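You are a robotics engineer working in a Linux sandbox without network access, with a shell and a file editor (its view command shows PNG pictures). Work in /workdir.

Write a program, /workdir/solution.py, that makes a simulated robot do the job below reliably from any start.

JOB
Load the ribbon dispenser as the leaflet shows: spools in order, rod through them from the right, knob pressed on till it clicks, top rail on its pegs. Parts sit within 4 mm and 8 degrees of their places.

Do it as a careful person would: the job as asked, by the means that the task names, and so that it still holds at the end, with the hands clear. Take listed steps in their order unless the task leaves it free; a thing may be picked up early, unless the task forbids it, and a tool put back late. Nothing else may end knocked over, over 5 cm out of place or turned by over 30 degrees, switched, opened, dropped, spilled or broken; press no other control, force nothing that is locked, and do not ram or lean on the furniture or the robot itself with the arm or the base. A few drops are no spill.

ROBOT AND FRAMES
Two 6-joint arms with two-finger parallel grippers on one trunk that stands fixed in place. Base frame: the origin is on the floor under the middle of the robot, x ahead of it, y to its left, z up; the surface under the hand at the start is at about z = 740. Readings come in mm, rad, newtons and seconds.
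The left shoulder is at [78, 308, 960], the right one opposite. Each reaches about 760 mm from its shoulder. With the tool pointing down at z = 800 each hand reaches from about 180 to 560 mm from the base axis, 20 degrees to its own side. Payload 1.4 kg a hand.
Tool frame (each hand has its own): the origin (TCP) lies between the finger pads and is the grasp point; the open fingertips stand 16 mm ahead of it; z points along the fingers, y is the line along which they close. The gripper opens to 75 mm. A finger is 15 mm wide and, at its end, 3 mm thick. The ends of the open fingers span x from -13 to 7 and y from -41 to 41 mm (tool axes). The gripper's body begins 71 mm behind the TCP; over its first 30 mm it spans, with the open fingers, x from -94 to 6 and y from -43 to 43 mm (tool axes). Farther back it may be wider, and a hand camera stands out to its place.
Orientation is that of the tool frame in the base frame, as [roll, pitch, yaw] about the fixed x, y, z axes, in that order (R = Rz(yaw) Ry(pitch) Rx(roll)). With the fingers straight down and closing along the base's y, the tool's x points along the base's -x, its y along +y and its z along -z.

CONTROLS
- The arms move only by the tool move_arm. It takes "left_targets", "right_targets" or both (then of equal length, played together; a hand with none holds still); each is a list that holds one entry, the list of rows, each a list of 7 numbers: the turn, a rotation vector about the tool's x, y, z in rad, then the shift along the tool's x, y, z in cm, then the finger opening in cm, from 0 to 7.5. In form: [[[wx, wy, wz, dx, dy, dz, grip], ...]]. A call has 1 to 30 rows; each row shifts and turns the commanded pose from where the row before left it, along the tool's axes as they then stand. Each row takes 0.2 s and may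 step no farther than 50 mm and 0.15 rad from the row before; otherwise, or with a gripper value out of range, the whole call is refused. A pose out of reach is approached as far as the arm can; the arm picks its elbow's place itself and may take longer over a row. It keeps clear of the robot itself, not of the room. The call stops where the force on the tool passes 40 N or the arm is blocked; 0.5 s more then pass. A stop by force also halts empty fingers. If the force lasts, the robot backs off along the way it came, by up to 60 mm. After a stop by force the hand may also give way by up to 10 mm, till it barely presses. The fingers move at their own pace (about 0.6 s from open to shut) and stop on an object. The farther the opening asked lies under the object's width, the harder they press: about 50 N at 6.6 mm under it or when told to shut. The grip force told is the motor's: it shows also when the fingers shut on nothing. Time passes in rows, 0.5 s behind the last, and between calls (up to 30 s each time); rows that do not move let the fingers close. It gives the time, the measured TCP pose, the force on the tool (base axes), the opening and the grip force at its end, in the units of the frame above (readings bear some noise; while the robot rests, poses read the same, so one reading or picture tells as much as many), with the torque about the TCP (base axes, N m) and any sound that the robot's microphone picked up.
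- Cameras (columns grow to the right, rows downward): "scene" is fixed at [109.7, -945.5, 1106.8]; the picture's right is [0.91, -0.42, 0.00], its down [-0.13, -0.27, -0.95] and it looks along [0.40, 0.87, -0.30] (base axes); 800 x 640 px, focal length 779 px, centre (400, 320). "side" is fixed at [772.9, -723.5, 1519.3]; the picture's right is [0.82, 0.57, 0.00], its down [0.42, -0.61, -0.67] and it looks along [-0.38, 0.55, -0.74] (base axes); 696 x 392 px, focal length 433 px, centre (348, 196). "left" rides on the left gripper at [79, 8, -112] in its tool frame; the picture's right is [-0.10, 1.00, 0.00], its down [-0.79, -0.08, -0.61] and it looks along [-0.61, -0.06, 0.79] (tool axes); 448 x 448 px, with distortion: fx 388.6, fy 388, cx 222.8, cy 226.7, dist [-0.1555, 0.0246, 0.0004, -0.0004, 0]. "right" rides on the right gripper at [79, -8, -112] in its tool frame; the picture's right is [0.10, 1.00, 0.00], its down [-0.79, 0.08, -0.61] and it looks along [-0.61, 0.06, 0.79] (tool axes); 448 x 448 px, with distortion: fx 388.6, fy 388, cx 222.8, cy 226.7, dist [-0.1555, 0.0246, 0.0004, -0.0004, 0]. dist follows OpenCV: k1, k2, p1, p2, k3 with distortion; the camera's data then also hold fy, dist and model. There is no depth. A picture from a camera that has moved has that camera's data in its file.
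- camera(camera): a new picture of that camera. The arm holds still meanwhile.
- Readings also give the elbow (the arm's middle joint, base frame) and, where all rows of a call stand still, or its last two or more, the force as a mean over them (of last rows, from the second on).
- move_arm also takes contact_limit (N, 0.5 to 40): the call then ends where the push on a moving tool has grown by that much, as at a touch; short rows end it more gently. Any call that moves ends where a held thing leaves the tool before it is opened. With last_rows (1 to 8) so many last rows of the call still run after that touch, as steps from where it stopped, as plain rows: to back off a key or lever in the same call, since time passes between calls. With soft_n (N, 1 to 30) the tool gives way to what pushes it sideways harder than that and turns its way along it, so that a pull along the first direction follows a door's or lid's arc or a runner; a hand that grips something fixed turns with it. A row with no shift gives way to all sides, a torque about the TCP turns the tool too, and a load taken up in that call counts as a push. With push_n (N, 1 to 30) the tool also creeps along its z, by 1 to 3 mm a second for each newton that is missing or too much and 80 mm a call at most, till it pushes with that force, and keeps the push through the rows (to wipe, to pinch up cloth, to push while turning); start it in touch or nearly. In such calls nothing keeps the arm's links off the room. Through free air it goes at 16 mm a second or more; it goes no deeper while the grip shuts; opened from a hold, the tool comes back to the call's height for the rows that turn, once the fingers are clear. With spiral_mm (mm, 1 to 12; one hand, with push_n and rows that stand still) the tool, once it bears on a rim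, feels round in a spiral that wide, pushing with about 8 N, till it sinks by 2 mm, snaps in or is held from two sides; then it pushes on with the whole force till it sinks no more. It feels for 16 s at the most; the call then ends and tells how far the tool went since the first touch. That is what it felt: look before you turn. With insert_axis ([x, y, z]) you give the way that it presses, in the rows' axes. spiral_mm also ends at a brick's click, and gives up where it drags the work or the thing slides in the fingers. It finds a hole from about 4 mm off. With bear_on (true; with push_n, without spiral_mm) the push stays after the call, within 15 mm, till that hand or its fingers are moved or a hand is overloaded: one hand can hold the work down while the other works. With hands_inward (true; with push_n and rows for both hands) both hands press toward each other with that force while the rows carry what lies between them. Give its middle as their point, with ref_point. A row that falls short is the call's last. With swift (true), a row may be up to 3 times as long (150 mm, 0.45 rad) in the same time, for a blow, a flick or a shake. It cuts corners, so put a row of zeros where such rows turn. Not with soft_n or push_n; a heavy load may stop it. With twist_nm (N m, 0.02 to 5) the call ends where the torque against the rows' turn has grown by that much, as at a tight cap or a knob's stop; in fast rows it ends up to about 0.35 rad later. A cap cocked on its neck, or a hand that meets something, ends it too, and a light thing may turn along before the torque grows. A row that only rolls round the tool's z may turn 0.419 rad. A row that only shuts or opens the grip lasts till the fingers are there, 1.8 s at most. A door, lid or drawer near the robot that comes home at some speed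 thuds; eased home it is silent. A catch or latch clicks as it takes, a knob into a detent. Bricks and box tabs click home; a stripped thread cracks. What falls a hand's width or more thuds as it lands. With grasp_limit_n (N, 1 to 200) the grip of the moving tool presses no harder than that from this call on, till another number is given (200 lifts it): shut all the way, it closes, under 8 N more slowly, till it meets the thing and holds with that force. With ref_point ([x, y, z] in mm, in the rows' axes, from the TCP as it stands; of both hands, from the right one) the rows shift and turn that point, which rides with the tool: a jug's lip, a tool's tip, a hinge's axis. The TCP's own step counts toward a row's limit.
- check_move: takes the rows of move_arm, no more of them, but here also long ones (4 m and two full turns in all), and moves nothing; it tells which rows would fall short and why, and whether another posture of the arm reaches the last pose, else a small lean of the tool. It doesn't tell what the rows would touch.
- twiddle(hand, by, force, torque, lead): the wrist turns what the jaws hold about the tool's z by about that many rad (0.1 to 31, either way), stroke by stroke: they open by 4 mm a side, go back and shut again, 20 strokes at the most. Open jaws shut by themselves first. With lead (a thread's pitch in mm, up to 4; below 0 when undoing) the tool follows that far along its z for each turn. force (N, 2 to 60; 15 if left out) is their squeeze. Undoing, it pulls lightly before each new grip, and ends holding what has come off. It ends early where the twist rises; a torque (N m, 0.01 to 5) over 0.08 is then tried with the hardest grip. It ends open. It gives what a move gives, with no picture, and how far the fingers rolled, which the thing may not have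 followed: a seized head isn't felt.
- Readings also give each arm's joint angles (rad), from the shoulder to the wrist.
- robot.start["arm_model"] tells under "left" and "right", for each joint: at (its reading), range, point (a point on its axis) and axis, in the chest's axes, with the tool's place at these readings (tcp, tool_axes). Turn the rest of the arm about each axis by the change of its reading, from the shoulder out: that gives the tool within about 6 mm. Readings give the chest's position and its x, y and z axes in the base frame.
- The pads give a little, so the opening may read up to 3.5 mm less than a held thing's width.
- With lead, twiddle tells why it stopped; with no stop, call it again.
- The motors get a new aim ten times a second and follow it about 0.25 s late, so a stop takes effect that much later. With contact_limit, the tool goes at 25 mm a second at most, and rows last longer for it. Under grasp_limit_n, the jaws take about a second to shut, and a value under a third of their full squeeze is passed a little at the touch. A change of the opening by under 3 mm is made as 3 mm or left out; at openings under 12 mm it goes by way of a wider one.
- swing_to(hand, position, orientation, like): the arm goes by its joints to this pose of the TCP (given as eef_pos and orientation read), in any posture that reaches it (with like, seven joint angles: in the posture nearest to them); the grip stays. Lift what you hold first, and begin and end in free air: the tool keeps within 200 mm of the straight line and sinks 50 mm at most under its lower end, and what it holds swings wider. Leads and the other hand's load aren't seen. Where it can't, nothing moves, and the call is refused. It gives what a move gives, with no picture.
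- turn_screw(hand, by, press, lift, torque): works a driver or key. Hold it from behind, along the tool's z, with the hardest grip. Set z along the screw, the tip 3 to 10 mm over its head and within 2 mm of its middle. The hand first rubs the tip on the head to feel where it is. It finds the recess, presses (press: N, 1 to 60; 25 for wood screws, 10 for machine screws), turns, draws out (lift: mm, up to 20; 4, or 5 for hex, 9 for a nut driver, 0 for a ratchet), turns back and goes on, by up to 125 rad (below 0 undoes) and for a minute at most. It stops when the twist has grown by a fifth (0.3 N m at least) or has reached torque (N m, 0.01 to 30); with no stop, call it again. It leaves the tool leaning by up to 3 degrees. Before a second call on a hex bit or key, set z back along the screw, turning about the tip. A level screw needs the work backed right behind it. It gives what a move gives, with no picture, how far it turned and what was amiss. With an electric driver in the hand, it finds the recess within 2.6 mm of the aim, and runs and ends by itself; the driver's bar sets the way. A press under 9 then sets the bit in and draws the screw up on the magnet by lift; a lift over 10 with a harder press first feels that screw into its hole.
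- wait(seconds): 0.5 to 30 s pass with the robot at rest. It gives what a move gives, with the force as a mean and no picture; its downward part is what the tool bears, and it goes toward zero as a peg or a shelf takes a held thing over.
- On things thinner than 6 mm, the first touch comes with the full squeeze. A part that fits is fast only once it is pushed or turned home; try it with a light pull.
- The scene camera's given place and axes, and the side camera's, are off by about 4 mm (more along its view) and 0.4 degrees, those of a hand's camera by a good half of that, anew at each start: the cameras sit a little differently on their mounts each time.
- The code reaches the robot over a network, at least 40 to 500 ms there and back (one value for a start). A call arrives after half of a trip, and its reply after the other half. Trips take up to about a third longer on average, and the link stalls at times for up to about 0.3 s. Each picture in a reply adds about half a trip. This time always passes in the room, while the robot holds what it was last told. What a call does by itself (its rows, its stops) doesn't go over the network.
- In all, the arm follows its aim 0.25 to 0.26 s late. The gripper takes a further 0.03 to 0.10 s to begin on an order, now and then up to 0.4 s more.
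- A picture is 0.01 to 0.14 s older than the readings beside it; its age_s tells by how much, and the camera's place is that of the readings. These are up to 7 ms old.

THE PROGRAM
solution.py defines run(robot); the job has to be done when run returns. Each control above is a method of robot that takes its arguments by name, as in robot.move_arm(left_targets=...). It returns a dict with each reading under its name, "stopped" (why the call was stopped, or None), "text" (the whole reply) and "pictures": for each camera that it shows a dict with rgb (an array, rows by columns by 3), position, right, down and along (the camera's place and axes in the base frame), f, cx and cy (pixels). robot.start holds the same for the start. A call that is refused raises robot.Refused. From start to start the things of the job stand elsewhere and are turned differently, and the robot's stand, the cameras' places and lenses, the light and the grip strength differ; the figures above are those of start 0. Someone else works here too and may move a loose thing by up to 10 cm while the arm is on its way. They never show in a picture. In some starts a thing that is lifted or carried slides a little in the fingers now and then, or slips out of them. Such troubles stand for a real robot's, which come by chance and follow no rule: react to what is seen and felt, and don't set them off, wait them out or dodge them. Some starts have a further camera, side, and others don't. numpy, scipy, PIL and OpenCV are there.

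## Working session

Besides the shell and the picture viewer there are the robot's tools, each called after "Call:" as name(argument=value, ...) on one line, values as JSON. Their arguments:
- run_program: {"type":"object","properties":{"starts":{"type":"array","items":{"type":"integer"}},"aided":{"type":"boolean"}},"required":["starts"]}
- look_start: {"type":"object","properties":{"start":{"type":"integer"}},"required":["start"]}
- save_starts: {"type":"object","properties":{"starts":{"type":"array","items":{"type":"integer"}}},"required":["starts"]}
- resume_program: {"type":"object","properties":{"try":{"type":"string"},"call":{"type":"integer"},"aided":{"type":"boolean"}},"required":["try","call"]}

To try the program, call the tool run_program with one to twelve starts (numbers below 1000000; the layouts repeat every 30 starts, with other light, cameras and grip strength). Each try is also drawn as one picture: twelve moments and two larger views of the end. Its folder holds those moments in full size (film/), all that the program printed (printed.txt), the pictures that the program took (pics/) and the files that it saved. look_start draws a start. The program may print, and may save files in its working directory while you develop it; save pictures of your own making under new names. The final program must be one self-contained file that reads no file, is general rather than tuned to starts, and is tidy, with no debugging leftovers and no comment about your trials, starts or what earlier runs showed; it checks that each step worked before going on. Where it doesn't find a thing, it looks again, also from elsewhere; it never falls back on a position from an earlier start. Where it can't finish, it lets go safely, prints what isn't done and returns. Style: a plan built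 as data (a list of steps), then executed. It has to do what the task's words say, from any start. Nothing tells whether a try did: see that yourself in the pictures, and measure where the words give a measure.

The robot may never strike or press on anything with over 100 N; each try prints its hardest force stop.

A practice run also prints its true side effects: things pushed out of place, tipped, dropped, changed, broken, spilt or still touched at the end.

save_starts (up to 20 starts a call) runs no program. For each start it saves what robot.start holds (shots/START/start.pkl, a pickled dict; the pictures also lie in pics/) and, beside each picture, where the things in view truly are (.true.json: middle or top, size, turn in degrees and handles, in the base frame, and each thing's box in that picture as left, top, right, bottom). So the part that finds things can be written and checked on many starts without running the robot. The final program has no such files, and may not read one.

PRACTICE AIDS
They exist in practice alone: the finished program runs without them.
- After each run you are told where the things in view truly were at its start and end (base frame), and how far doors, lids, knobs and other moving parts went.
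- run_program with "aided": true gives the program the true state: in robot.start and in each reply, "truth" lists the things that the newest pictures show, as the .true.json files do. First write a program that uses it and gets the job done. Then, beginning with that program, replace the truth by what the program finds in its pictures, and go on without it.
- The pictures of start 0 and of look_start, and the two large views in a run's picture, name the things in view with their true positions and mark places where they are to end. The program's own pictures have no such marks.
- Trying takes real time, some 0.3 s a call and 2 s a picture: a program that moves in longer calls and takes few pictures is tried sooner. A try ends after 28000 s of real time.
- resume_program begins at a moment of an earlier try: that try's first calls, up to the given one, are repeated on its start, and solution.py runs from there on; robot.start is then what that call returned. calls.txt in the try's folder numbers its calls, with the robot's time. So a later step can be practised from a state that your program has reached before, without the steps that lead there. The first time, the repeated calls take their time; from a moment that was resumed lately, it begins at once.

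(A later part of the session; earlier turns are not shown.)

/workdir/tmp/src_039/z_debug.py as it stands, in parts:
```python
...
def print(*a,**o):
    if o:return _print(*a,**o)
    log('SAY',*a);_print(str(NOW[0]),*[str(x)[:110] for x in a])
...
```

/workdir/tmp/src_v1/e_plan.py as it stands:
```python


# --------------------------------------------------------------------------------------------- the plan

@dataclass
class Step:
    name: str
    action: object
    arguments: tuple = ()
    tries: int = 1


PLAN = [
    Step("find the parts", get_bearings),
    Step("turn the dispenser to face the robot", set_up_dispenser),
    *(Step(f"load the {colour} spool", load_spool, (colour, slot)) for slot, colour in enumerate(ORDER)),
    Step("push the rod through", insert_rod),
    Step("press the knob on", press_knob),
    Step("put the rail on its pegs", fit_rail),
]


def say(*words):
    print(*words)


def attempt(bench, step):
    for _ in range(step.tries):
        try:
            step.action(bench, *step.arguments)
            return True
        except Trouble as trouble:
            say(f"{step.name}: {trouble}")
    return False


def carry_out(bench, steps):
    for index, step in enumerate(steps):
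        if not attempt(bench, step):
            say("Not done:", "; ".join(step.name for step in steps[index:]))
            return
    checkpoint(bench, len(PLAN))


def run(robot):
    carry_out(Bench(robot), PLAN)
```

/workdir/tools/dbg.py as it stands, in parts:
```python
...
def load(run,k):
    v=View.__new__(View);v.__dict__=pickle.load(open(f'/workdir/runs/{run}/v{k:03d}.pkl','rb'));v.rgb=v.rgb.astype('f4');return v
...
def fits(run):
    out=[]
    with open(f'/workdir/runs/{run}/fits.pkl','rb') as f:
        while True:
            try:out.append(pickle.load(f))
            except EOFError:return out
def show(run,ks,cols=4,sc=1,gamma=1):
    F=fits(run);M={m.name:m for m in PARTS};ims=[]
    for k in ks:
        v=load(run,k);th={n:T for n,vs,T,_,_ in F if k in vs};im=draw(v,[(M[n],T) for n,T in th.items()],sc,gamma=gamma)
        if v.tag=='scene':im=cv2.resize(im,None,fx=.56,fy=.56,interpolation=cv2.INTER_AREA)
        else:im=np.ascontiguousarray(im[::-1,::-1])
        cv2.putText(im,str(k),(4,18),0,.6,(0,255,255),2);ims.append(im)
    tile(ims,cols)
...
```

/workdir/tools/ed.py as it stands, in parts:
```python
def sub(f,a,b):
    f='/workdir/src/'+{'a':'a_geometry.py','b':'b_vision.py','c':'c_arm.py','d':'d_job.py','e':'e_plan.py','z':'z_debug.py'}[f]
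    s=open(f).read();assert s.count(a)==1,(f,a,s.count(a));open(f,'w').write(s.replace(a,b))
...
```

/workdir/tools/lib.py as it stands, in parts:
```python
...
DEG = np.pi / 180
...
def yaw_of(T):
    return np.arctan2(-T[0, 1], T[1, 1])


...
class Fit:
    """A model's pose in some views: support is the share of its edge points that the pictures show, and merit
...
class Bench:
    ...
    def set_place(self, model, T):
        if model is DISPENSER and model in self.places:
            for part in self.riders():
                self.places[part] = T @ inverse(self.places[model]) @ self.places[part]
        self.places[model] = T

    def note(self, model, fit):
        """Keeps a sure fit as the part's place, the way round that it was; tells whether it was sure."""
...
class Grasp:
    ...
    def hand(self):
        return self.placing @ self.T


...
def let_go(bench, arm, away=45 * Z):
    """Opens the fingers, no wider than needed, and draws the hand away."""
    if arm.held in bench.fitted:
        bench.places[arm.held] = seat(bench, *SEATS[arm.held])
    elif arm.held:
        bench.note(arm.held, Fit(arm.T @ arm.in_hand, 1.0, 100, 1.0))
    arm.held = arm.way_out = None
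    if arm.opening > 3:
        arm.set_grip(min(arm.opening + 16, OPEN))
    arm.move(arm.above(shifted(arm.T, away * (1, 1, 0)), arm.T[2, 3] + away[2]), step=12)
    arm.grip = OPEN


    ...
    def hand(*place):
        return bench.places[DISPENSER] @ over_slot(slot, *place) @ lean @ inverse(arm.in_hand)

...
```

```bash
cd /workdir; sed -n 283,303p src/d_job.py; grep -n "" runs/040_start5014/log.txt | awk -F: '{print}' | grep -n -A90 "STAGED knob" | cut -c1-200 | head -150
```

```text
def grip(bench, arm, model, grasp):
    """From above the part, goes down and grips it."""
    arm.grip, seen = grasp.opening, in_sight_of(bench, model)
    arm.ease(shifted(bench.places[model] @ grasp.hand, 10 * Z), step=7)
    for _ in range(3):
        arm.settle(bench.places[model] @ grasp.hand)
        if arm.sees_its_tips() and (fit := bench.measure(seen, [arm.look()])).points >= 35:
            if not bench.note(seen, fit):
                raise Trouble(f"the {model.name} doesn't show between the fingers")
        if distance(arm.T, bench.places[model] @ grasp.hand) < 3:
            break
    else:
        raise Trouble(f"the fingers don't get round the {model.name}")
    arm.in_hand = inverse(arm.T) @ bench.places[model] @ grasp.placing
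    arm.in_hand[1, 3] = 0
    arm.set_grip(0, grasp_limit_n=grasp.force)
    if not grasp.width - 5 < arm.opening < grasp.width + 2:
        raise Trouble(f"the fingers closed to {arm.opening:.0f} mm on the {model.name}, not to {grasp.width:.0f}")
    arm.held, arm.grasp = model, grasp
    if model is ROD and ROD not in bench.fitted:
        draw_rod_clear(bench, arm)
268:268:325/951 SAY press the knob on: STAGED knob zone 0 at 7 500 yaw 105
269-269:325/951  > recover press the knob on
270-270:325/951  > free_hands
271-271:335/972  look 79 left True [ 0.7 -0.4 -0.6  0.  -0.1 -0.2] creep 0.0 at [-69. 386. 156.] grip 74.80
272-272:337/974  look 80 right True [0.  0.3 0.  0.  0.  0.1] creep 0.1 at [-134. -320.  157.] grip 74.60
273-273:340/981  look 81 left True [ 0.1  0.3 -0.   0.  -0.   0.1] creep 0.4 at [  3. 300. 154.] grip 74.80
274-274:342/983  look 82 right True [-0.1  0.   0.1  0.1  0.   0.1] creep 0.1 at [   3. -300.  154.] grip 74.60
275-275:345/990  look 83 left True [ 0.4  0.5 -0.4 -0.1  0.1  0. ] creep 0.7 at [ 51. 256. 155.] grip 74.80
276-276:347/992  look 84 right True [ 0.   0.2 -0.2  0.   0.   0. ] creep 0.3 at [  50. -256.  155.] grip 74.60
277-277:350/996  look 85 left True [-0.3 -0.5 -0.1  0.   0.1 -0.1] creep 0.3 at [  1. 111. 156.] grip 74.80
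278-278:352/998  look 86 right True [-0.  -0.4 -0.2  0.1 -0.1 -0. ] creep 0.2 at [   1. -114.  157.] grip 74.60
279-279:353/998  scene 87
280-280:353/998   fit dispenser [-0.3  0.7 -0.   0.  -0.   0.1] sup 0.86 merit 0.66 n 1586
281-281:353/998   fit rail [ 0. -0. -0.  0. -0.  0.] sup 0.85 merit 0.78 n 812
282-282:353/998   fit yellow spool [-0.1 -0.   0.1 -0.1  0.   0.1] sup 0.84 merit 0.71 n 579
283-283:353/998   fit knob [ 2.5  1.3  0.  -0.  -0.   0.4] sup 0.36 merit 0.01 n 387
284-284:353/998   FIND knob [ -97.7 -331.9    6.7] yaw -22.61 pitch 1.98 sup 0.36 merit 0.25
285-285:353/998   FIND knob [ -80.7 -181.9   42.5] yaw 0.93 pitch -2.54 sup 0.27 merit 0.10
286-286:356/1018  look 88 left True [-0.2 -0.2 -0.  -0.2  0.1  0. ] creep 0.1 at [-146.  256.  156.] grip 74.80
287-287:358/1020  look 89 right True [-0.3 -0.1  0.  -0.   0.1  0. ] creep 0.1 at [-147. -256.  156.] grip 74.60
288-288:361/1025  look 90 left True [ 0.1 -0.3 -0.   0.1 -0.  -0.1] creep 0.0 at [-66. 340. 154.] grip 74.80
289-289:363/1027  look 91 right True [-0.3 -0.3  0.3 -0.   0.1 -0.1] creep 0.0 at [ -66. -340.  154.] grip 74.60
290-290:366/1032  look 92 left True [ 0.   0.1 -0.5 -0.1  0.1 -0. ] creep 0.1 at [ 53. 157. 157.] grip 74.80
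291-291:368/1034  look 93 right True [ 0.   0.3  0.3  0.  -0.  -0. ] creep 0.1 at [  53. -157.  156.] grip 74.60
292-292:371/1038  look 94 left True [-0.2 -0.1 -0.3 -0.   0.2 -0. ] creep 0.4 at [-89. 154. 156.] grip 74.80
293-293:373/1040  look 95 right True [ 0.2 -0.5  0.2 -0.   0.  -0.1] creep 0.5 at [ -91. -158.  155.] grip 74.60
294-294:374/1040  scene 96
295-295:374/1040   fit knob [-1.4  1.  -0.1 -0.   0.  -2. ] sup 0.26 merit 0.01 n 596
296-296:374/1040   FIND knob [-100.2 -145.8    7.1] yaw 17.34 pitch 1.68 sup 0.44 merit 0.24
297-297:374/1040   FIND knob [ -85.4 -193.6   37.3] yaw 4.44 pitch -1.88 sup 0.20 merit 0.06
298-298:378/1073  look 97 left False [-0.1 -0.1 -0.3  0.   0.1 -0.1] creep 0.3 at [-50. 361. 242.] grip 74.80
299-299:381/1077  look 98 left False [ 0.  0.  0.  0. -0.  0.] creep 0.0 at [-51. 441. 238.] grip 74.80
300-300:384/1082  look 99 left False [-0.  -0.  -0.1 -0.   0.   0. ] creep 0.1 at [ 56. 426. 213.] grip 74.80
301-301:387/1087  look 100 left True [ 0.3 -0.2 -0.1  0.  -0.  -0. ] creep 0.1 at [ 89. 330. 214.] grip 74.80
302-302:387/1087   fit knob [0. 0. 0. 0. 0. 0.] sup 0.00 merit 0.00 n 0
303-303:387/1087   FIND knob [-18.3 618.4   9. ] yaw 107.80 pitch 0.39 sup 0.81 merit 0.69
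304-304:387/1087   FIND knob [0. 0. 0.] yaw -0.00 pitch 0.00 sup 0.00 merit 0.00
305-305:387/1087   fit knob [ 0.6  3.4 -0.  -0.   0.  -1.9] sup 0.83 merit 0.70 n 263
306-306:387/1087  > lay_ready left knob
307-307:391/1102  look 101 left False [-0.1  0.1  0.   0.  -0.  -0. ] creep 0.1 at [ -9. 590.  78.] grip 74.80
308-308:391/1102   fit knob [ 1.5  1.6 -0.  -0.   0.  -1.6] sup 0.76 merit 0.61 n 110
309-309:391/1102  > grip left knob
310-310:395/1115  look 102 left False [-0.   0.1  0.1  0.  -0.1 -0.1] creep 0.1 at [-14. 616.  14.] grip 47.80
311-311:395/1115   fit knob [-0.4  1.5 -0.  -0.   0.   0.2] sup 0.83 merit 0.59 n 98
312-312:396/1118  > put_down left
313-313:403/1142  look 103 left True [ 0.5 -0.2 -0.4 -0.1  0.   0.1] creep 0.1 at [-98. 234.  95.] grip 74.60
314-314:403/1142   fit knob [ 1.8  0.1 -0.  -0.  -0.  -0.1] sup 0.94 merit 0.87 n 96
315-315:403/1142  > lay_ready left knob
316-316:407/1160  look 104 left True [ 0.8 -1.1 -0.4  0.2 -0.3 -0.1] creep 0.1 at [-81. 199.  94.] grip 74.60
317-317:407/1160   fit knob [ 0.2  0.2 -0.   0.  -0.  -0.8] sup 0.85 merit 0.81 n 96
318-318:407/1160  > grip left knob
319-319:411/1172  look 105 left True [ 0.4  0.   0.2  0.  -0.1  0. ] creep 0.0 at [-91. 199.  29.] grip 50.60
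320-320:411/1172   fit knob [-0.   0.   0.   0.  -0.   0.3] sup 0.90 merit 0.85 n 94
321-321:412/1176  > put_down left
322-322:417/1197  > lay_ready left knob
323-323:421/1213  look 106 left True [ 0.8 -0.2 -0.3  0.1 -0.2  0. ] creep 0.2 at [-81. 198.  93.] grip 75.00
324-324:421/1213   fit knob [-0.1  0.7 -0.   0.  -0.  -0.6] sup 0.91 merit 0.87 n 96
325-325:421/1213  > grip left knob
326-326:425/1226  look 107 left True [ 0.3  0.1  0.5  0.  -0.1  0.1] creep 0.2 at [-92. 199.  29.] grip 51.00
327-327:425/1226   fit knob [-0.2  0.  -0.   0.   0.   0.5] sup 0.94 merit 0.88 n 94
328-328:426/1230  > put_down left
329-329:431/1250  > lay_ready left knob
330-330:435/1267  look 108 left True [ 0.2 -0.5 -0.   0.1 -0.2 -0. ] creep 0.2 at [-81. 198.  95.] grip 75.00
331-331:435/1267   fit knob [-0.7  0.1 -0.   0.  -0.  -0.2] sup 0.86 merit 0.81 n 96
332-332:435/1267  > grip left knob
333-333:439/1280  look 109 left True [ 0.2 -0.   0.4  0.  -0.1 -0. ] creep 0.3 at [-91. 199.  29.] grip 51.00
334-334:439/1280   fit knob [-0.1  0.  -0.   0.  -0.  -0.3] sup 0.96 merit 0.89 n 94
335-335:440/1284  > put_down left
336-336:445/1304 SAY press the knob on: the knob doesn't come to lie right
337-337:445/1304  > recover press the knob on
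338-338:445/1304  > free_hands
339-339:455/1325  look 110 left True [ 0.8 -0.4 -0.4  0.  -0.1 -0.1] creep 0.0 at [-69. 386. 156.] grip 75.00
340-340:457/1326  look 111 right True [-0.1 -0.1 -0.1  0.   0.   0. ] creep 0.0 at [-135. -320.  157.] grip 74.60
341-341:460/1333  look 112 left True [ 0.1  0.1  0.1 -0.   0.  -0. ] creep 0.1 at [  3. 301. 155.] grip 75.00
342-342:462/1335  look 113 right True [0.1 0.1 0.1 0.  0.  0. ] creep 0.2 at [   4. -302.  154.] grip 74.60
343-343:465/1342  look 114 left True [-0.1 -0.5 -0.1  0.   0.  -0.1] creep 0.3 at [ 50. 257. 154.] grip 75.00
344-344:467/1344  look 115 right True [ 0.6  1.   0.2 -0.  -0.   0.2] creep 0.3 at [  50. -255.  155.] grip 74.60
345-345:470/1349  look 116 left True [ 0.3  0.5 -0.1 -0.   0.2  0.1] creep 0.4 at [  2. 111. 156.] grip 75.00
346-346:472/1350  look 117 right True [ 0.1 -0.6 -0.2 -0.  -0.  -0.1] creep 0.2 at [   2. -112.  156.] grip 74.60
347-347:473/1350  scene 118
348-348:473/1350   fit dispenser [ 0.  -0.  -0.   0.  -0.1 -0. ] sup 0.86 merit 0.65 n 1568
349-349:473/1350   fit rail [-0.   0.  -0.1  0.  -0.   0. ] sup 0.85 merit 0.78 n 816
350-350:473/1350   fit yellow spool [-0.  -0.   0.1 -0.   0.  -0. ] sup 0.85 merit 0.71 n 579
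351-351:473/1350   fit knob [-0.6  0.6  0.  -0.  -0.  -0. ] sup 0.91 merit 0.79 n 385
352-352:473/1350  > lay_ready left knob
353-353:478/1376  look 119 left True [ 0.7  0.1 -0.2  0.1 -0.1  0. ] creep 0.3 at [-83. 200.  94.] grip 75.00
354-354:478/1376   fit knob [ 0.1  0.2 -0.   0.  -0.  -0.8] sup 0.91 merit 0.85 n 96
355-355:478/1376  > grip left knob
356-356:482/1388  look 120 left True [ 0.1 -0.  -0.   0.  -0.  -0. ] creep 0.1 at [-91. 199.  29.] grip 51.00
357-357:482/1388   fit knob [ 0.   0.  -0.  -0.   0.   0.3] sup 0.93 merit 0.86 n 94
358-358:483/1392  > put_down left
```

```bash
cd /workdir; sed -n 1,211p src/a_geometry.py
```

```text
"""Loads the ribbon dispenser: six spools, the rod, the knob and the top rail.

All planning is done in the frame of the project board (origin in the middle of its top, x away from the
robot, y to the left, z up; mm and rad).  The grid printed on the board tells the true pose of a hand in
every picture, and the parts are measured by fitting models of them to the same pictures.
"""
from contextlib import suppress
from dataclasses import dataclass, field, replace
from functools import cached_property, partial

import cv2
import numpy as np
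from scipy.spatial import cKDTree
from scipy.spatial.transform import Rotation

X, Y, Z = np.eye(3)
DEG = np.pi / 180


class Trouble(Exception):
    """A step did not work out; the text tells what was seen or felt."""


class FellShort(Trouble):
    """A hand came only near its aim, which is beyond its reach or too close to the robot itself."""


# ---------------------------------------------------------------------------------------------- poses

def turn(rotvec):
    return cv2.Rodrigues(np.asarray(rotvec, float))[0]


def rotvec(R):
    return Rotation.from_matrix(R).as_rotvec()


def pose(p=(0, 0, 0), R=None):
    T = np.eye(4)
    T[:3, 3] = p
    if R is not None:
        T[:3, :3] = R
    return T


def flat_pose(x, y, z, yaw=0.0, pitch=0.0):
    """A pose whose x axis is level; pitch raises its y axis."""
    return pose((x, y, z), turn(Z * yaw) @ turn(X * pitch))


def inverse(T):
    return pose(-T[:3, :3].T @ T[:3, 3], T[:3, :3].T)


def apply(T, points):
    return np.asarray(points, float) @ T[:3, :3].T + T[:3, 3]


def nudged(T, step):
    """T shifted by step[:3] and turned about its own origin by step[3:], both in the outer axes."""
    return pose(T[:3, 3] + step[:3], turn(step[3:]) @ T[:3, :3])


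def shifted(T, shift):
    return pose(T[:3, 3] + shift, T[:3, :3])


def carried(lever):
    """The matrix that turns a small step of a body into that of its point at the end of the lever."""
    return np.block([[np.eye(3), np.cross(lever, np.eye(3))], [np.zeros((3, 3)), np.eye(3)]])


def gap(A, B):
    """The step that nudges A into B."""
    return np.r_[B[:3, 3] - A[:3, 3], rotvec(B[:3, :3] @ A[:3, :3].T)]


def distance(A, B, lever=0.0):
    """How far B is from A; a turn counts as the way that it moves the end of the lever."""
    return norm(gap(A, B) * (1, 1, 1, lever, lever, lever))


def yaw_of(T):
    return np.arctan2(-T[0, 1], T[1, 1])


def pitch_of(axis):
    return np.arcsin(np.clip(axis[2], -1, 1))


def wrapped(angle, period=2 * np.pi):
    return (angle + period / 2) % period - period / 2


def norm(v):
    return float(np.linalg.norm(v))


def unit(v):
    return v / np.maximum(np.linalg.norm(v, axis=-1, keepdims=True), 1e-12)


# --------------------------------------------------------------------------------------------- shapes

@dataclass
class Box:
    low: tuple
    high: tuple
    colour: str = None
    drawn: bool = True

    def edges(self, eye, spacing):
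        low, high = np.array(self.low, float), np.array(self.high, float)
        for k in range(3):
            i, j = (k + 1) % 3, (k + 2) % 3
            along = spread(low[k] + 1.5, high[k] - 1.5, spacing)
            for a in (low[i], high[i]):
                for b in (low[j], high[j]):
                    points = np.zeros((len(along), 3))
                    points[:, k], points[:, i], points[:, j] = along, a, b
                    yield points, np.tile(np.eye(3)[k], (len(along), 1))

    def blocks(self, points, eye):
        way = eye - points
        way = np.where(np.abs(way) < 1e-9, 1e-9, way)
        a, b = (np.array(self.low) + 0.15 - points) / way, (np.array(self.high) - 0.15 - points) / way
        return np.minimum(np.maximum(a, b).min(1), 1) > np.maximum(np.minimum(a, b).max(1), 0)

    def surface(self, spacing):
        for k in range(3):
            i, j = (k + 1) % 3, (k + 2) % 3
            a, b = np.meshgrid(*(spread(self.low[m], self.high[m], spacing) for m in (i, j)))
            for level, side in ((self.low[k], -1), (self.high[k], 1)):
                points = np.zeros((a.size, 3))
                points[:, i], points[:, j], points[:, k] = a.ravel(), b.ravel(), level
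                yield points, np.tile(side * np.eye(3)[k], (a.size, 1))


@dataclass
class Round:
    """A cylinder, or with end_radius a cone, along one of the axes; without length, a circle on a face."""
    centre: tuple
    axis: int
    length: float
    radius: float
    colour: str = None
    end_radius: float = None
    rims: tuple = (-1, 1)
    drawn: bool = True

    def ring(self, angles):
        out = np.zeros((len(angles), 3))
        out[:, (self.axis + 1) % 3], out[:, (self.axis + 2) % 3] = np.cos(angles), np.sin(angles)
        return out

    def radius_at(self, along):
        if self.end_radius is None:
            return self.radius + 0 * along
        return self.radius + (self.end_radius - self.radius) * (along / self.length + 0.5)

    def edges(self, eye, spacing):
        axis, centre = np.eye(3)[self.axis], np.array(self.centre, float)
        for side in self.rims if self.length else (0,):
            along = side * self.length / 2
            radius = self.radius_at(along)
            out = self.ring(spread(0, 2 * np.pi, min(spacing / radius, 0.4)))
            yield centre + along * axis + radius * out, np.cross(axis, out)
        a, b = np.roll(eye - centre, -self.axis)[1:]
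        if self.length > 4 and np.hypot(a, b) > self.radius + 1:
            along = spread(1 - self.length / 2, self.length / 2 - 1, spacing)[:, None]
            half = np.arccos(self.radius / np.hypot(a, b))
            for out in self.ring(np.arctan2(b, a) + np.array([half, -half])):
                yield centre + along * axis + self.radius_at(along) * out, np.tile(axis, (len(along), 1))

    def blocks(self, points, eye):
        if not self.length:
            return np.zeros(len(points), bool)
        start, way = (np.roll(v, -self.axis, 1) for v in (points - self.centre, eye - points))
        half = self.length / 2 - 0.15
        ends = (np.array([-half, half]) - start[:, :1]) / np.where(np.abs(way[:, :1]) < 1e-9, 1e-9, way[:, :1])
        first, last = np.maximum(ends.min(1), 0), np.minimum(ends.max(1), 1)
        nearest = -(start[:, 1:] * way[:, 1:]).sum(1) / np.maximum((way[:, 1:] ** 2).sum(1), 1e-9)
        at = start + np.clip(nearest, first, last)[:, None] * way
        return (first < last) & (np.hypot(at[:, 1], at[:, 2]) < self.radius_at(at[:, 0]) - 0.15)

    def surface(self, spacing):
        axis, out = np.eye(3)[self.axis], self.ring(spread(0, 2 * np.pi, min(spacing / self.radius, 0.9)))
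        for along in spread(-self.length / 2, self.length / 2, spacing):
            normals = out if self.length else np.tile(axis * np.sign(self.centre[self.axis]), (len(out), 1))
            yield self.centre + along * axis + self.radius_at(along) * out, normals


def spread(low, high, spacing):
    """The middles of equal stretches, about spacing long, between low and high."""
    count = max(1, round((high - low) / spacing))
    return low + (np.arange(count) + 0.5) * (high - low) / count


def points_on(things):
    """Points on the things, given as (shapes, pose) pairs."""
    return np.vstack([apply(T, points) for shapes, T in things for shape in shapes for points, _ in shape.surface(8)])


def hidden(points, eye, things):
    """Which points the things, as (shapes, pose) pairs, hide from the eye."""
    out = np.zeros(len(points), bool)
    for shapes, T in things:
        local, local_eye = apply(inverse(T), points), apply(inverse(T), eye)
        for shape in shapes:
            out |= shape.blocks(local, local_eye)
    return out
```

```bash
cd /workdir/tools; cat > /tmp/t1.py <<'E'
from dbg import *
run='040_start5014'
F=fits(run)
for n,vs,T,s,m in F:
    if n=='knob' and vs[0]>=97 and vs[0]<=109: print(vs,T[:3,3],round(yaw_of(T)/DEG),T[:3,1])
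for k in range(101,110):
    v=load(run,k);print(k,v.hand[:3,3],'x',v.hand[:3,0],'y',v.hand[:3,1],'z',v.hand[:3,2])
show(run,range(101,109),4,1)
E
PYTHONPATH=.:$PYTHONPATH python /tmp/t1.py; sed -n '/^39[0-9] \|^40[0-9] \|^41[0-9] /p' ../runs/040_start5014/moves.txt
```

```text
[97, 98, 99, 100] [-94.98 199.43  17.  ] 0 [-0.  1.  0.]
[97, 98, 99, 100] [-18.35 618.37   8.98] 108 [-0.95 -0.31  0.01]
[97, 98, 99, 100] [0. 0. 0.] 0 [0. 1. 0.]
[97, 98, 99, 100] [-17.76 621.81   5.  ] 106 [-0.96 -0.27  0.  ]
[101] [-16.24 623.44   4.98] -76 [ 0.97  0.25 -0.  ]
[102] [-16.59 624.96   4.95] -76 [ 0.97  0.25 -0.  ]
[103] [-94.9  198.84  16.97] 0 [-0.  1. -0.]
[104] [-94.73 199.01  16.98] 179 [-0.01 -1.   -0.  ]
[105] [-94.78 199.02  17.01] 180 [-0.01 -1.   -0.  ]
[106] [-94.71 198.91  16.99] 180 [-0. -1. -0.]
[107] [-94.87 198.95  17.  ] -180 [ 0.01 -1.   -0.  ]
[108] [-94.79 198.79  16.98] 180 [-0. -1. -0.]
[109] [-94.87 198.8   16.99] 180 [-0.01 -1.   -0.  ]
101 [ -8.78 590.    77.8 ] x [-0.21  0.75  0.63] y [ 0.96  0.28 -0.  ] z [-0.17  0.6  -0.78]
102 [-13.87 616.21  13.53] x [-0.19  0.75  0.63] y [0.97 0.24 0.  ] z [-0.15  0.61 -0.78]
103 [-97.73 234.44  94.55] x [-0.01  0.79 -0.61] y [ 1.    0.   -0.01] z [-0.   -0.61 -0.79]
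104 [-81.19 198.74  93.58] x [-0.   -1.   -0.01] y [-0.97 -0.    0.26] z [-0.26  0.01 -0.97]
105 [-91.35 198.85  29.38] x [-0.01 -1.   -0.  ] y [-0.97  0.01  0.26] z [-0.26  0.   -0.97]
106 [-81.35 198.22  92.78] x [ 0.01 -1.    0.  ] y [-0.97 -0.01  0.26] z [-0.26 -0.   -0.97]
107 [-91.69 199.02  28.81] x [ 0. -1. -0.] y [-0.97 -0.    0.26] z [-0.26  0.   -0.97]
108 [-80.85 198.22  94.85] x [ 0. -1.  0.] y [-0.97 -0.    0.26] z [-0.26 -0.   -0.97]
109 [-91.07 198.56  28.79] x [-0.01 -1.    0.  ] y [-0.97  0.01  0.26] z [-0.26  0.   -0.97]
392 left 30 [-1.3 -0.9 -1.4 -0.   0.2 -0. ] F [-1.6 -0.1 -0.3]
393 left 19 [ 0.6  0.2 -0.6  0.1 -0.  -0.2] F [ 0.4 -1.  -0.1]
397 left 28 [-2.  -0.2 -1.  -0.1  0.2  0.1] F [ 1.8 -1.  -1.3]
398 left 24 [-0.3 -1.1  3.5 -0.1  0.1 -0.2] F [-0.2 -0.4  1.7]
400 left 8 [ 1.5 -1.4  1.7 -0.2 -0.2  0. ] F [ 0.1 -0.6 -0.5]
401 left 24 [-1.5 -0.3 -1.6  0.1  0.4 -0. ] F [ 0.7  0.1 -0.7]
405 left 51 [-0.2  0.5  0.   0.1  0.2  0.1] F [ 0.  -1.6  0.2]
408 left 29 [ 0.7 -0.4  0.3  0.  -0.  -0. ] F [-0.6  0.1  0.9]
409 left 19 [-0.  -0.5  0.6  0.  -0.   0. ] F [ 1.1 -0.4  0.1]
414 left 45 [-1.8  0.3 -0.4 -0.2  0.3  0.2] F [-0.9  0.7 -1.4]
415 left 23 [ 0.4 -1.   0.1 -0.3  0.   0.2] F [-1.3  1.3  0.3]
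417 left 8 [ 0.9 -0.9  0.7 -0.4 -0.3  0.1] F [ 1.7 -0.8  0.1]
419 left 45 [-1.  -0.3 -0.7 -0.1  0.2  0.2] F [ 1.9 -0.7 -0.5]
```

View /workdir/tmp/a.png

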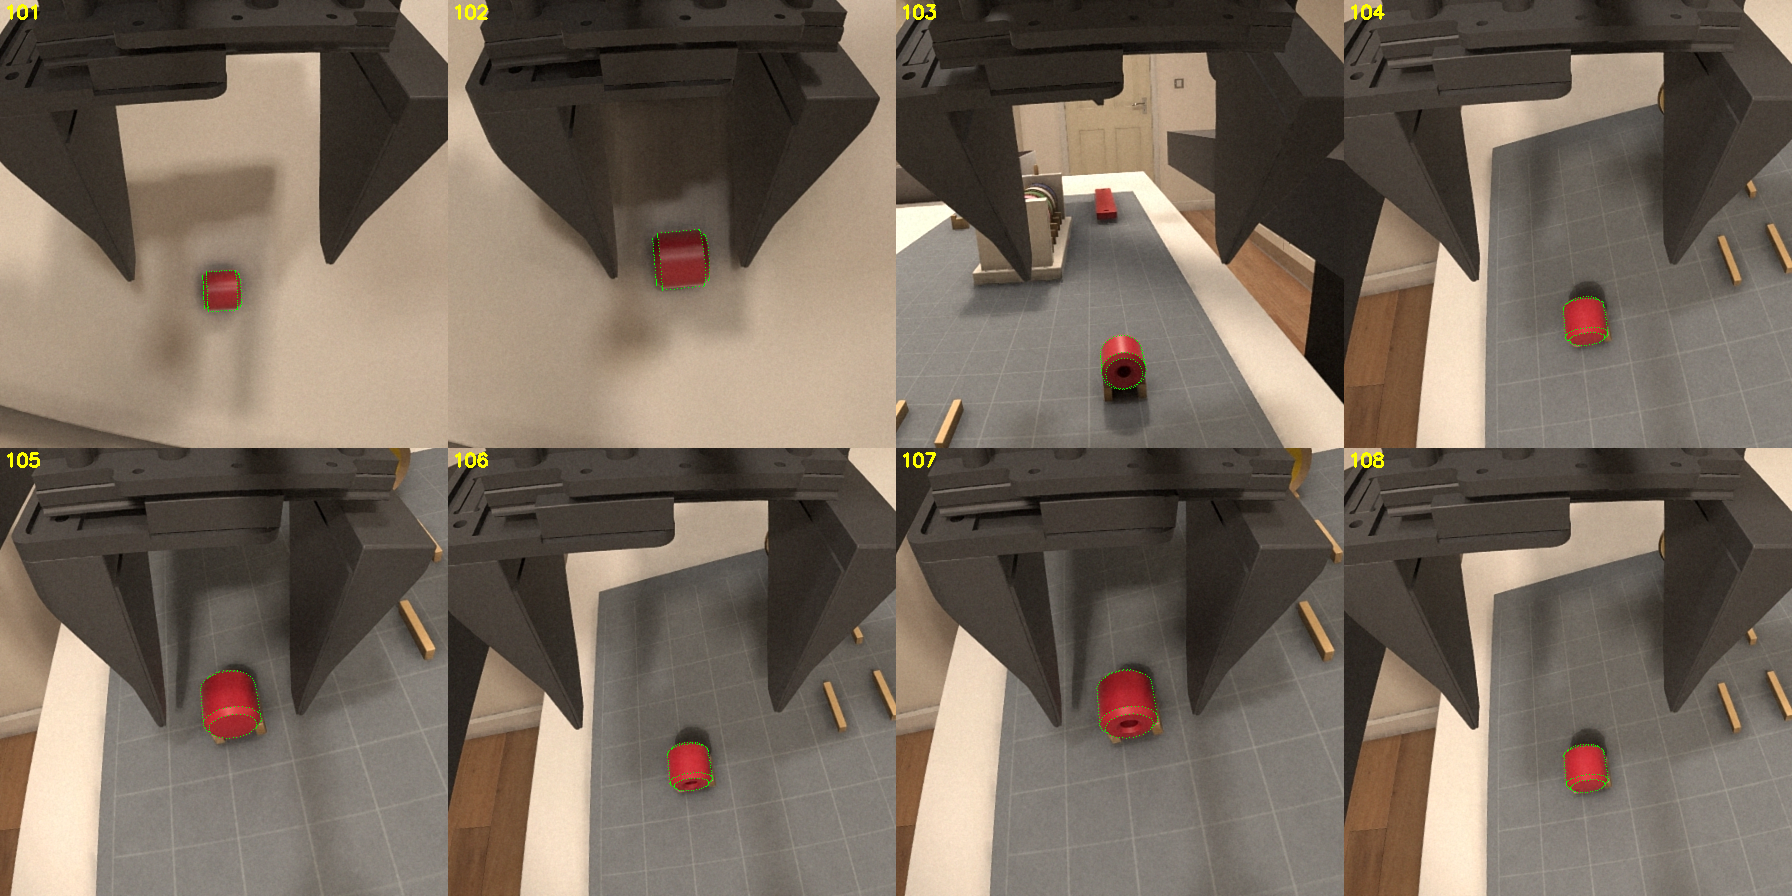

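```bash
cd /workdir; cat tools/ed.py; cd tools; PYTHONPATH=.:$PYTHONPATH python - <<'E'
from ed import *
sub('d','''    elif arm.held:
        bench.note(arm.held, Fit(arm.T @ arm.in_hand, 1.0, 100, 1.0))
''','''    elif arm.held:
        bench.set_place(arm.held, arm.T @ arm.in_hand)
        bench.note(arm.held, Fit(bench.places[arm.held], 1.0, 100, 1.0))
''')
E
cd ..; grep -A70 "STAGED knob" runs/040_start5032/log.txt | grep -v "look [0-9]* right" | cut -c1-180 | tail -50;  grep SAY runs/040_start5032/log.txt
```

```text
def sub(f,a,b):
    f='/workdir/src/'+{'a':'a_geometry.py','b':'b_vision.py','c':'c_arm.py','d':'d_job.py','e':'e_plan.py','z':'z_debug.py'}[f]
    s=open(f).read();assert s.count(a)==1,(f,a,s.count(a));open(f,'w').write(s.replace(a,b))
def put(f,start,end,text):
    """replace from the line starting with `start` up to (not including) the line starting with `end` (None = EOF)"""
    f='/workdir/src/'+{'a':'a_geometry.py','b':'b_vision.py','c':'c_arm.py','d':'d_job.py','e':'e_plan.py','z':'z_debug.py'}[f]
    s=open(f).read();assert s.count('\n'+start)==1,(f,start,s.count('\n'+start));i=s.index('\n'+start)+1
    j=len(s) if end is None else s.index('\n'+end,i)+1
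    open(f,'w').write(s[:i]+text+s[j:])
365/1020   fit rail [ 0. -0.  0.  0. -0.  0.] sup 0.91 merit 0.84 n 792
365/1020   fit yellow spool [-0.   0.   0.1 -0.1  0.  -0. ] sup 0.89 merit 0.77 n 595
365/1020   fit knob [ 2.1  0.7 -0.1 -0.   0.  -1.2] sup 0.29 merit 0.01 n 386
365/1020   FIND knob [-109.6 -328.4   12.6] yaw 137.40 pitch -2.72 sup 0.35 merit 0.20
365/1020   FIND knob [ -87.  -160.7   41.2] yaw 5.67 pitch 3.55 sup 0.22 merit 0.09
368/1039  look 88 left True [-0.   0.5  0.2 -0.  -0.   0.1] creep 0.1 at [-146.  256.  157.] grip 74.70
373/1046  look 90 left True [-0.1  0.3  0.2  0.   0.1 -0. ] creep 0.3 at [-66. 339. 155.] grip 74.70
378/1052  look 92 left True [ 0.2  0.4 -0.3 -0.1  0.1  0.1] creep 0.2 at [ 54. 157. 157.] grip 74.70
383/1059  look 94 left True [ 0.7  0.4 -0.2 -0.1  0.1  0. ] creep 0.1 at [-89. 155. 155.] grip 74.70
386/1060  scene 96
386/1060   fit knob [-1.2  0.6 -0.  -0.   0.  -1.7] sup 0.22 merit 0.00 n 604
386/1060   FIND knob [ -97.8 -144.8    8.4] yaw 16.51 pitch 0.31 sup 0.37 merit 0.18
386/1060   FIND knob [ -89.7 -169.5   36.1] yaw 107.85 pitch -1.07 sup 0.20 merit 0.07
390/1091  look 97 left False [-0.1 -0.2 -0.  -0.   0.   0. ] creep 0.3 at [-51. 359. 242.] grip 74.70
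393/1095  look 98 left False [-0.   0.1  0.   0.  -0.1 -0. ] creep 0.1 at [-49. 440. 240.] grip 74.70
396/1100  look 99 left False [ 0.1  0.   0.1 -0.  -0.  -0. ] creep 0.1 at [ 57. 427. 214.] grip 74.70
399/1105  look 100 left True [ 0.1  0.1  0.3 -0.  -0.   0. ] creep 0.1 at [ 90. 330. 215.] grip 74.70
399/1105   fit knob [0. 0. 0. 0. 0. 0.] sup 0.00 merit 0.00 n 0
399/1105   FIND knob [  4.7 513.8   8.4] yaw 100.52 pitch -0.52 sup 0.85 merit 0.68
399/1105   FIND knob [0. 0. 0.] yaw -0.00 pitch 0.00 sup 0.00 merit 0.00
399/1105   fit knob [ 0.6  2.2 -0.   0.  -0.  -1. ] sup 0.83 merit 0.65 n 213
399/1105  > lay_ready left knob
403/1128  look 101 left True [ 1.   0.4 -0.3  0.1 -0.2  0.1] creep 0.9 at [  7. 516.  82.] grip 74.70
403/1128   fit knob [ 1.2 -0.2 -0.  -0.   0.  -0.1] sup 0.78 merit 0.68 n 110
403/1128  > grip left knob
407/1140  look 102 left False [ 0.1 -0.1  0.  -0.  -0.   0. ] creep 0.1 at [  7. 515.  17.] grip 48.00
407/1140   fit knob [-0.2  0.3 -0.1 -0.   0.  -0.2] sup 0.80 merit 0.58 n 109
408/1144  > put_down left
415/1167  look 103 left True [-0.  -0.5 -0.1 -0.1  0.  -0.1] creep 0.1 at [-96. 236.  96.] grip 74.70
415/1167   fit knob [ 0.8 -0.5 -0.  -0.  -0.   0.6] sup 0.92 merit 0.87 n 96
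415/1167  > lay_ready left knob
418/1183  look 104 left True [ 0.6 -0.6 -0.8 -0.2 -0.   0.1] creep 0.1 at [-101.  176.   91.] grip 74.70
418/1183   fit knob [ 0.2  0.2 -0.   0.   0.  -0.2] sup 0.83 merit 0.77 n 82
418/1183  > grip left knob
426/1212  look 105 left True [-0.7 -1.2  0.5 -0.3 -0.  -0.1] creep 0.3 at [-100.  189.   38.] grip 50.40
426/1212   fit knob [-0.2  0.1 -0.  -0.   0.  -0.9] sup 0.84 merit 0.77 n 94
433/1235  look 106 left True [-0.  -0.4  0.  -0.1 -0.  -0. ] creep 0.0 at [-98. 189.  35.] grip 50.40
433/1235   fit knob [ 0.1 -0.  -0.  -0.   0.  -0.2] sup 0.82 merit 0.77 n 94
440/1257  look 107 left True [-0.6  0.1 -0.5 -0.1  0.  -0. ] creep 0.1 at [-98. 197.  23.] grip 50.70
440/1257   fit knob [-0.1  0.   0.   0.  -0.   1.2] sup 0.82 merit 0.77 n 94
440/1257 SAY press the knob on: the fingers don't get round the knob
440/1257  > recover press the knob on
440/1257  > free_hands
450/1279  look 108 left True [-0.6 -0.3 -0.3  0.   0.  -0. ] creep 0.1 at [-70. 386. 151.] grip 74.70
455/1288  look 110 left True [-0.9 -0.3  0.4  0.  -0.  -0. ] creep 0.1 at [  6. 300. 153.] grip 74.70
460/1296  look 112 left True [-1.2 -0.5  0.   0.1  0.1  0. ] creep 0.5 at [ 51. 259. 153.] grip 74.70
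465/1302  look 114 left True [-1.1 -0.8 -0.1  0.1  0.  -0.1] creep 0.5 at [  3. 110. 153.] grip 74.70
468/1304  scene 116
468/1304   fit dispenser [ 1.4  2.5  0.1  0.   0.  -1.8] sup 0.49 merit 0.24 n 1631
468/1304   FIND dispenser [-20.2  45.   -0. ] yaw -4.86 pitch 0.00 sup 0.84 merit 0.51
99/289 SAY load the black spool: STAGED black spool zone 0 at 48 500 yaw 100
337/975 SAY press the knob on: STAGED knob zone 0 at 1 500 yaw 99
440/1257 SAY press the knob on: the fingers don't get round the knob
517/1504 SAY press the knob on: the fingers don't get round the knob
591/1718 SAY press the knob on: the fingers don't get round the knob
645/1865 SAY press the knob on: the fingers don't get round the knob
652/1880 SAY Not done: press the knob on; centre the rod; put the rail on its pegs; check the whole
```

```bash
cd /workdir; sed -n '/^41[5-9] \|^42[0-9] \|^43[0-9] /p' runs/040_start5032/ease.txt runs/040_start5032/moves.txt | cut -c1-220; grep "fit dispenser\|FIND disp" runs/040_start5032/log.txt | tail -12; cd tools; cat > /tmp/t1.py <<'E'
from dbg import *
run='040_start5032'
for k in range(103,108):
    v=load(run,k);print(k,v.hand[:3,3],'x',v.hand[:3,0],'y',v.hand[:3,1],'z',v.hand[:3,2])
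show(run,[103,104,105,106,107,96,116],4,1)
E
PYTHONPATH=.:$PYTHONPATH python /tmp/t1.py
```

```text
419 left 1 {'step': 7} [-0.5 -5.6 19.5  0.1 -1.5 -0.7] q [ 0.97 -2.05 -1.06  2.54  1.18  0.7 ] bias [ 0.01 -0.08 -0.2   0.08 -0.08  0.  ]
420 left 1 {'step': 6.0, 'strength': 2.8} [ 0.1 -5.6 28.1  0.7 -2.1 -1.1] q [ 1.25 -2.95 -1.28  3.93  2.05  0.8 ] bias [ 0.01 -0.08 -0.2   0.08 -0.08  0.  ]
421 left 1 {'step': 6.0, 'strength': 2.8} [-0.3 -5.3 27.7  0.6 -1.8 -1.1] q [ 1.17 -3.02 -1.14  3.85  1.76  0.65] bias [-0.11  0.04 -0.08 -0.04 -0.2  -0.12]
422 left 1 {'step': 6.0, 'strength': 2.8} [-3.3 -3.6 10.6  0.2  0.2 -0.7] q [ 0.75 -1.15 -0.56  1.9  -0.07  0.01] bias [-0.23  0.16  0.04 -0.16 -0.32 -0.24]
423 left 1 {'step': 6.0, 'strength': 2.8} [-3.3 -3.6  9.9 -0.  -0.1 -0.5] q [ 0.74 -1.24 -0.3   1.52 -0.04  0.21] bias [-0.35  0.28  0.16 -0.28 -0.3  -0.24]
424 left 1 {'step': 6.0, 'strength': 2.8} [-2.8 -3.6  9.4 -0.1  0.  -0.9] q [ 0.72 -1.28 -0.14  1.26 -0.03 -0.21] bias [-0.47  0.4   0.25 -0.4  -0.29 -0.3 ]
427 left 1 {'step': 6.0, 'strength': 2.8} [-2.2 -4.3  9.6 -0.2 -0.2 -0.7] q [ 0.73 -1.2  -0.37  1.3   0.08  0.06] bias [-0.59  0.52  0.29 -0.52 -0.28 -0.24]
428 left 1 {'step': 6.0, 'strength': 2.8} [-2.1 -4.   9.1 -0.2 -0.3 -0.7] q [ 0.73 -1.21 -0.2   1.09  0.18  0.05] bias [-0.6   0.6   0.41 -0.6  -0.31 -0.25]
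429 left 1 {'step': 6.0, 'strength': 2.8} [-2.1 -4.2  8.8 -0.2 -0.3 -0.7] q [ 0.74 -1.14 -0.26  1.09  0.18  0.06] bias [-0.6   0.6   0.47 -0.6  -0.36 -0.27]
430 left 1 {'step': 6.0, 'strength': 2.8} [-1.9 -4.2  8.6 -0.3 -0.3 -0.7] q [ 0.71 -1.21 -0.15  0.93  0.14  0.01] bias [-0.6   0.6   0.54 -0.6  -0.41 -0.29]
431 left 1 {'step': 6.0, 'strength': 2.8} [-1.9 -4.4  7.7 -0.5 -0.5 -0.8] q [ 0.74 -1.3   0.15  0.45  0.16  0.03] bias [-0.6   0.6   0.59 -0.6  -0.46 -0.29]
434 left 1 {'step': 6.0, 'strength': 2.8} [-2.3  2.8 -2.3 -0.   0.9  0.1] q [-0.19 -0.1   0.76 -0.32 -0.74 -0.35] bias [-0.6   0.6   0.54 -0.6  -0.51 -0.3 ]
435 left 1 {'step': 6.0, 'strength': 2.8} [-2.8  5.  -6.   0.6  1.4  0.3] q [-0.35  0.75  0.49 -0.1  -0.76 -0.35] bias [-0.54  0.6   0.42 -0.5  -0.39 -0.19]
436 left 1 {'step': 6.0, 'strength': 2.8} [-2.6  4.8 -5.8  0.6  1.2  0.3] q [-0.32  0.74  0.47 -0.11 -0.64 -0.28] bias [-0.44  0.48  0.3  -0.47 -0.27 -0.09]
437 left 1 {'step': 6.0, 'strength': 2.8} [-2.7  3.8 -3.8  0.6  1.   0.4] q [-0.22  0.58  0.23  0.25 -0.57  0.  ] bias [-0.34  0.36  0.18 -0.44 -0.15 -0.  ]
438 left 1 {'step': 6.0, 'strength': 2.8} [-1.3  2.8 -4.1  0.3  0.8  0.2] q [-0.26  0.56  0.19 -0.1  -0.5  -0.24] bias [-0.28  0.24  0.12 -0.51 -0.03 -0.  ]
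416 left 18 [-0.6 -0.2 -0.6 -0.1 -0.   0.1] F [-0.9  1.1  0.3]
419 left 29 [-0.5 -5.8 19.2  0.1 -1.5 -0.7] F [-3.4 -1.   8.5]
420 left 19 [ 0.1 -5.5 28.1  0.7 -2.1 -1.1] F [-4.3 -2.4 11.7]
421 left 17 [-0.4 -5.3 27.8  0.6 -1.9 -1.1] F [-4.9 -1.4 12.2]
422 left 17 [-3.3 -3.6 10.6  0.2  0.1 -0.7] F [-3.4 -0.6  5.3]
423 left 17 [-3.4 -3.5  9.9 -0.  -0.  -0.6] F [-5.9  0.   5.7]
424 left 17 [-2.9 -3.5  9.4 -0.1  0.  -0.9] F [-3.3 -2.1  5.9]
427 left 18 [-2.3 -4.3  9.6 -0.2 -0.2 -0.7] F [-3.6 -3.1  7.5]
428 left 17 [-2.2 -4.   9.1 -0.2 -0.3 -0.7] F [-5.4 -0.3  6.3]
429 left 17 [-2.1 -4.2  8.8 -0.2 -0.3 -0.7] F [-3.  -3.1  7.6]
430 left 17 [-2.  -4.2  8.6 -0.3 -0.4 -0.8] F [-3.8 -2.9  5.8]
431 left 17 [-1.9 -4.3  7.7 -0.5 -0.5 -0.8] F [-3.9 -0.2  6. ]
434 left 17 [-2.5  2.6 -2.2 -0.1  0.9  0.1] F [-1.2  0.6  0.2]
435 left 17 [-2.9  4.8 -6.   0.6  1.3  0.3] F [ 0.2 -1.2  0. ]
436 left 17 [-2.6  4.8 -5.8  0.6  1.2  0.3] F [-0.7  1.4 -0.8]
437 left 17 [-2.6  3.8 -3.8  0.5  1.   0.4] F [-1.8  2.   0.2]
438 left 17 [-1.5  2.7 -4.2  0.3  0.9  0.2] F [-0.9  0.9 -0.5]
468/1304   FIND dispenser [-20.2  45.   -0. ] yaw -4.86 pitch 0.00 sup 0.84 merit 0.51
468/1304   FIND dispenser [0. 0. 0.] yaw -0.00 pitch 0.00 sup 0.00 merit 0.00
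468/1304   fit dispenser [ 0.   0.  -0.   0.   0.1 -0. ] sup 0.84 merit 0.51 n 1573
545/1551   fit dispenser [ 1.5  2.6  0.3 -0.1  0.1 -1.4] sup 0.45 merit 0.17 n 1592
545/1551   FIND dispenser [-11.2  47.    0. ] yaw 168.67 pitch 0.00 sup 0.79 merit 0.49
545/1551   FIND dispenser [0. 0. 0.] yaw -0.00 pitch 0.00 sup 0.00 merit 0.00
545/1551   fit dispenser [-0.   0.   0.   0.   0.1  0. ] sup 0.79 merit 0.49 n 1516
549/1581   fit dispenser [ 0.1  0.1 -0.1  0.   0.   0. ] sup 0.81 merit 0.42 n 301
552/1589   fit dispenser [ 0.1  0.1 -0.2 -0.1  0.  -0. ] sup 0.96 merit 0.49 n 161
556/1602   fit dispenser [-0.   0.1 -0.3 -0.1 -0.  -0. ] sup 0.99 merit 0.52 n 94
565/1621   fit dispenser [-0.6 -0.1 -0.1 -0.   0.   0.1] sup 0.80 merit 0.55 n 325
619/1765   fit dispenser [-2.2  1.2  0.1  0.   0.1 -3.8] sup 0.79 merit 0.58 n 1646
103 [-96.14 235.87  95.96] x [ 0.01  0.79 -0.61] y [ 1.   -0.01  0.  ] z [-0.   -0.61 -0.79]
104 [-101.23  176.26   91.31] x [-0.07  0.91  0.42] y [0.99 0.01 0.14] z [ 0.12  0.42 -0.9 ]
105 [-99.76 189.15  37.52] x [-0.04  0.91  0.41] y [ 0.99 -0.02  0.14] z [ 0.13  0.41 -0.9 ]
106 [-98.44 189.24  35.35] x [-0.04  0.91  0.41] y [ 0.99 -0.03  0.15] z [ 0.15  0.41 -0.9 ]
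107 [-98.41 196.89  22.98] x [-0.04  0.91  0.42] y [ 0.99 -0.02  0.12] z [ 0.12  0.42 -0.9 ]
```

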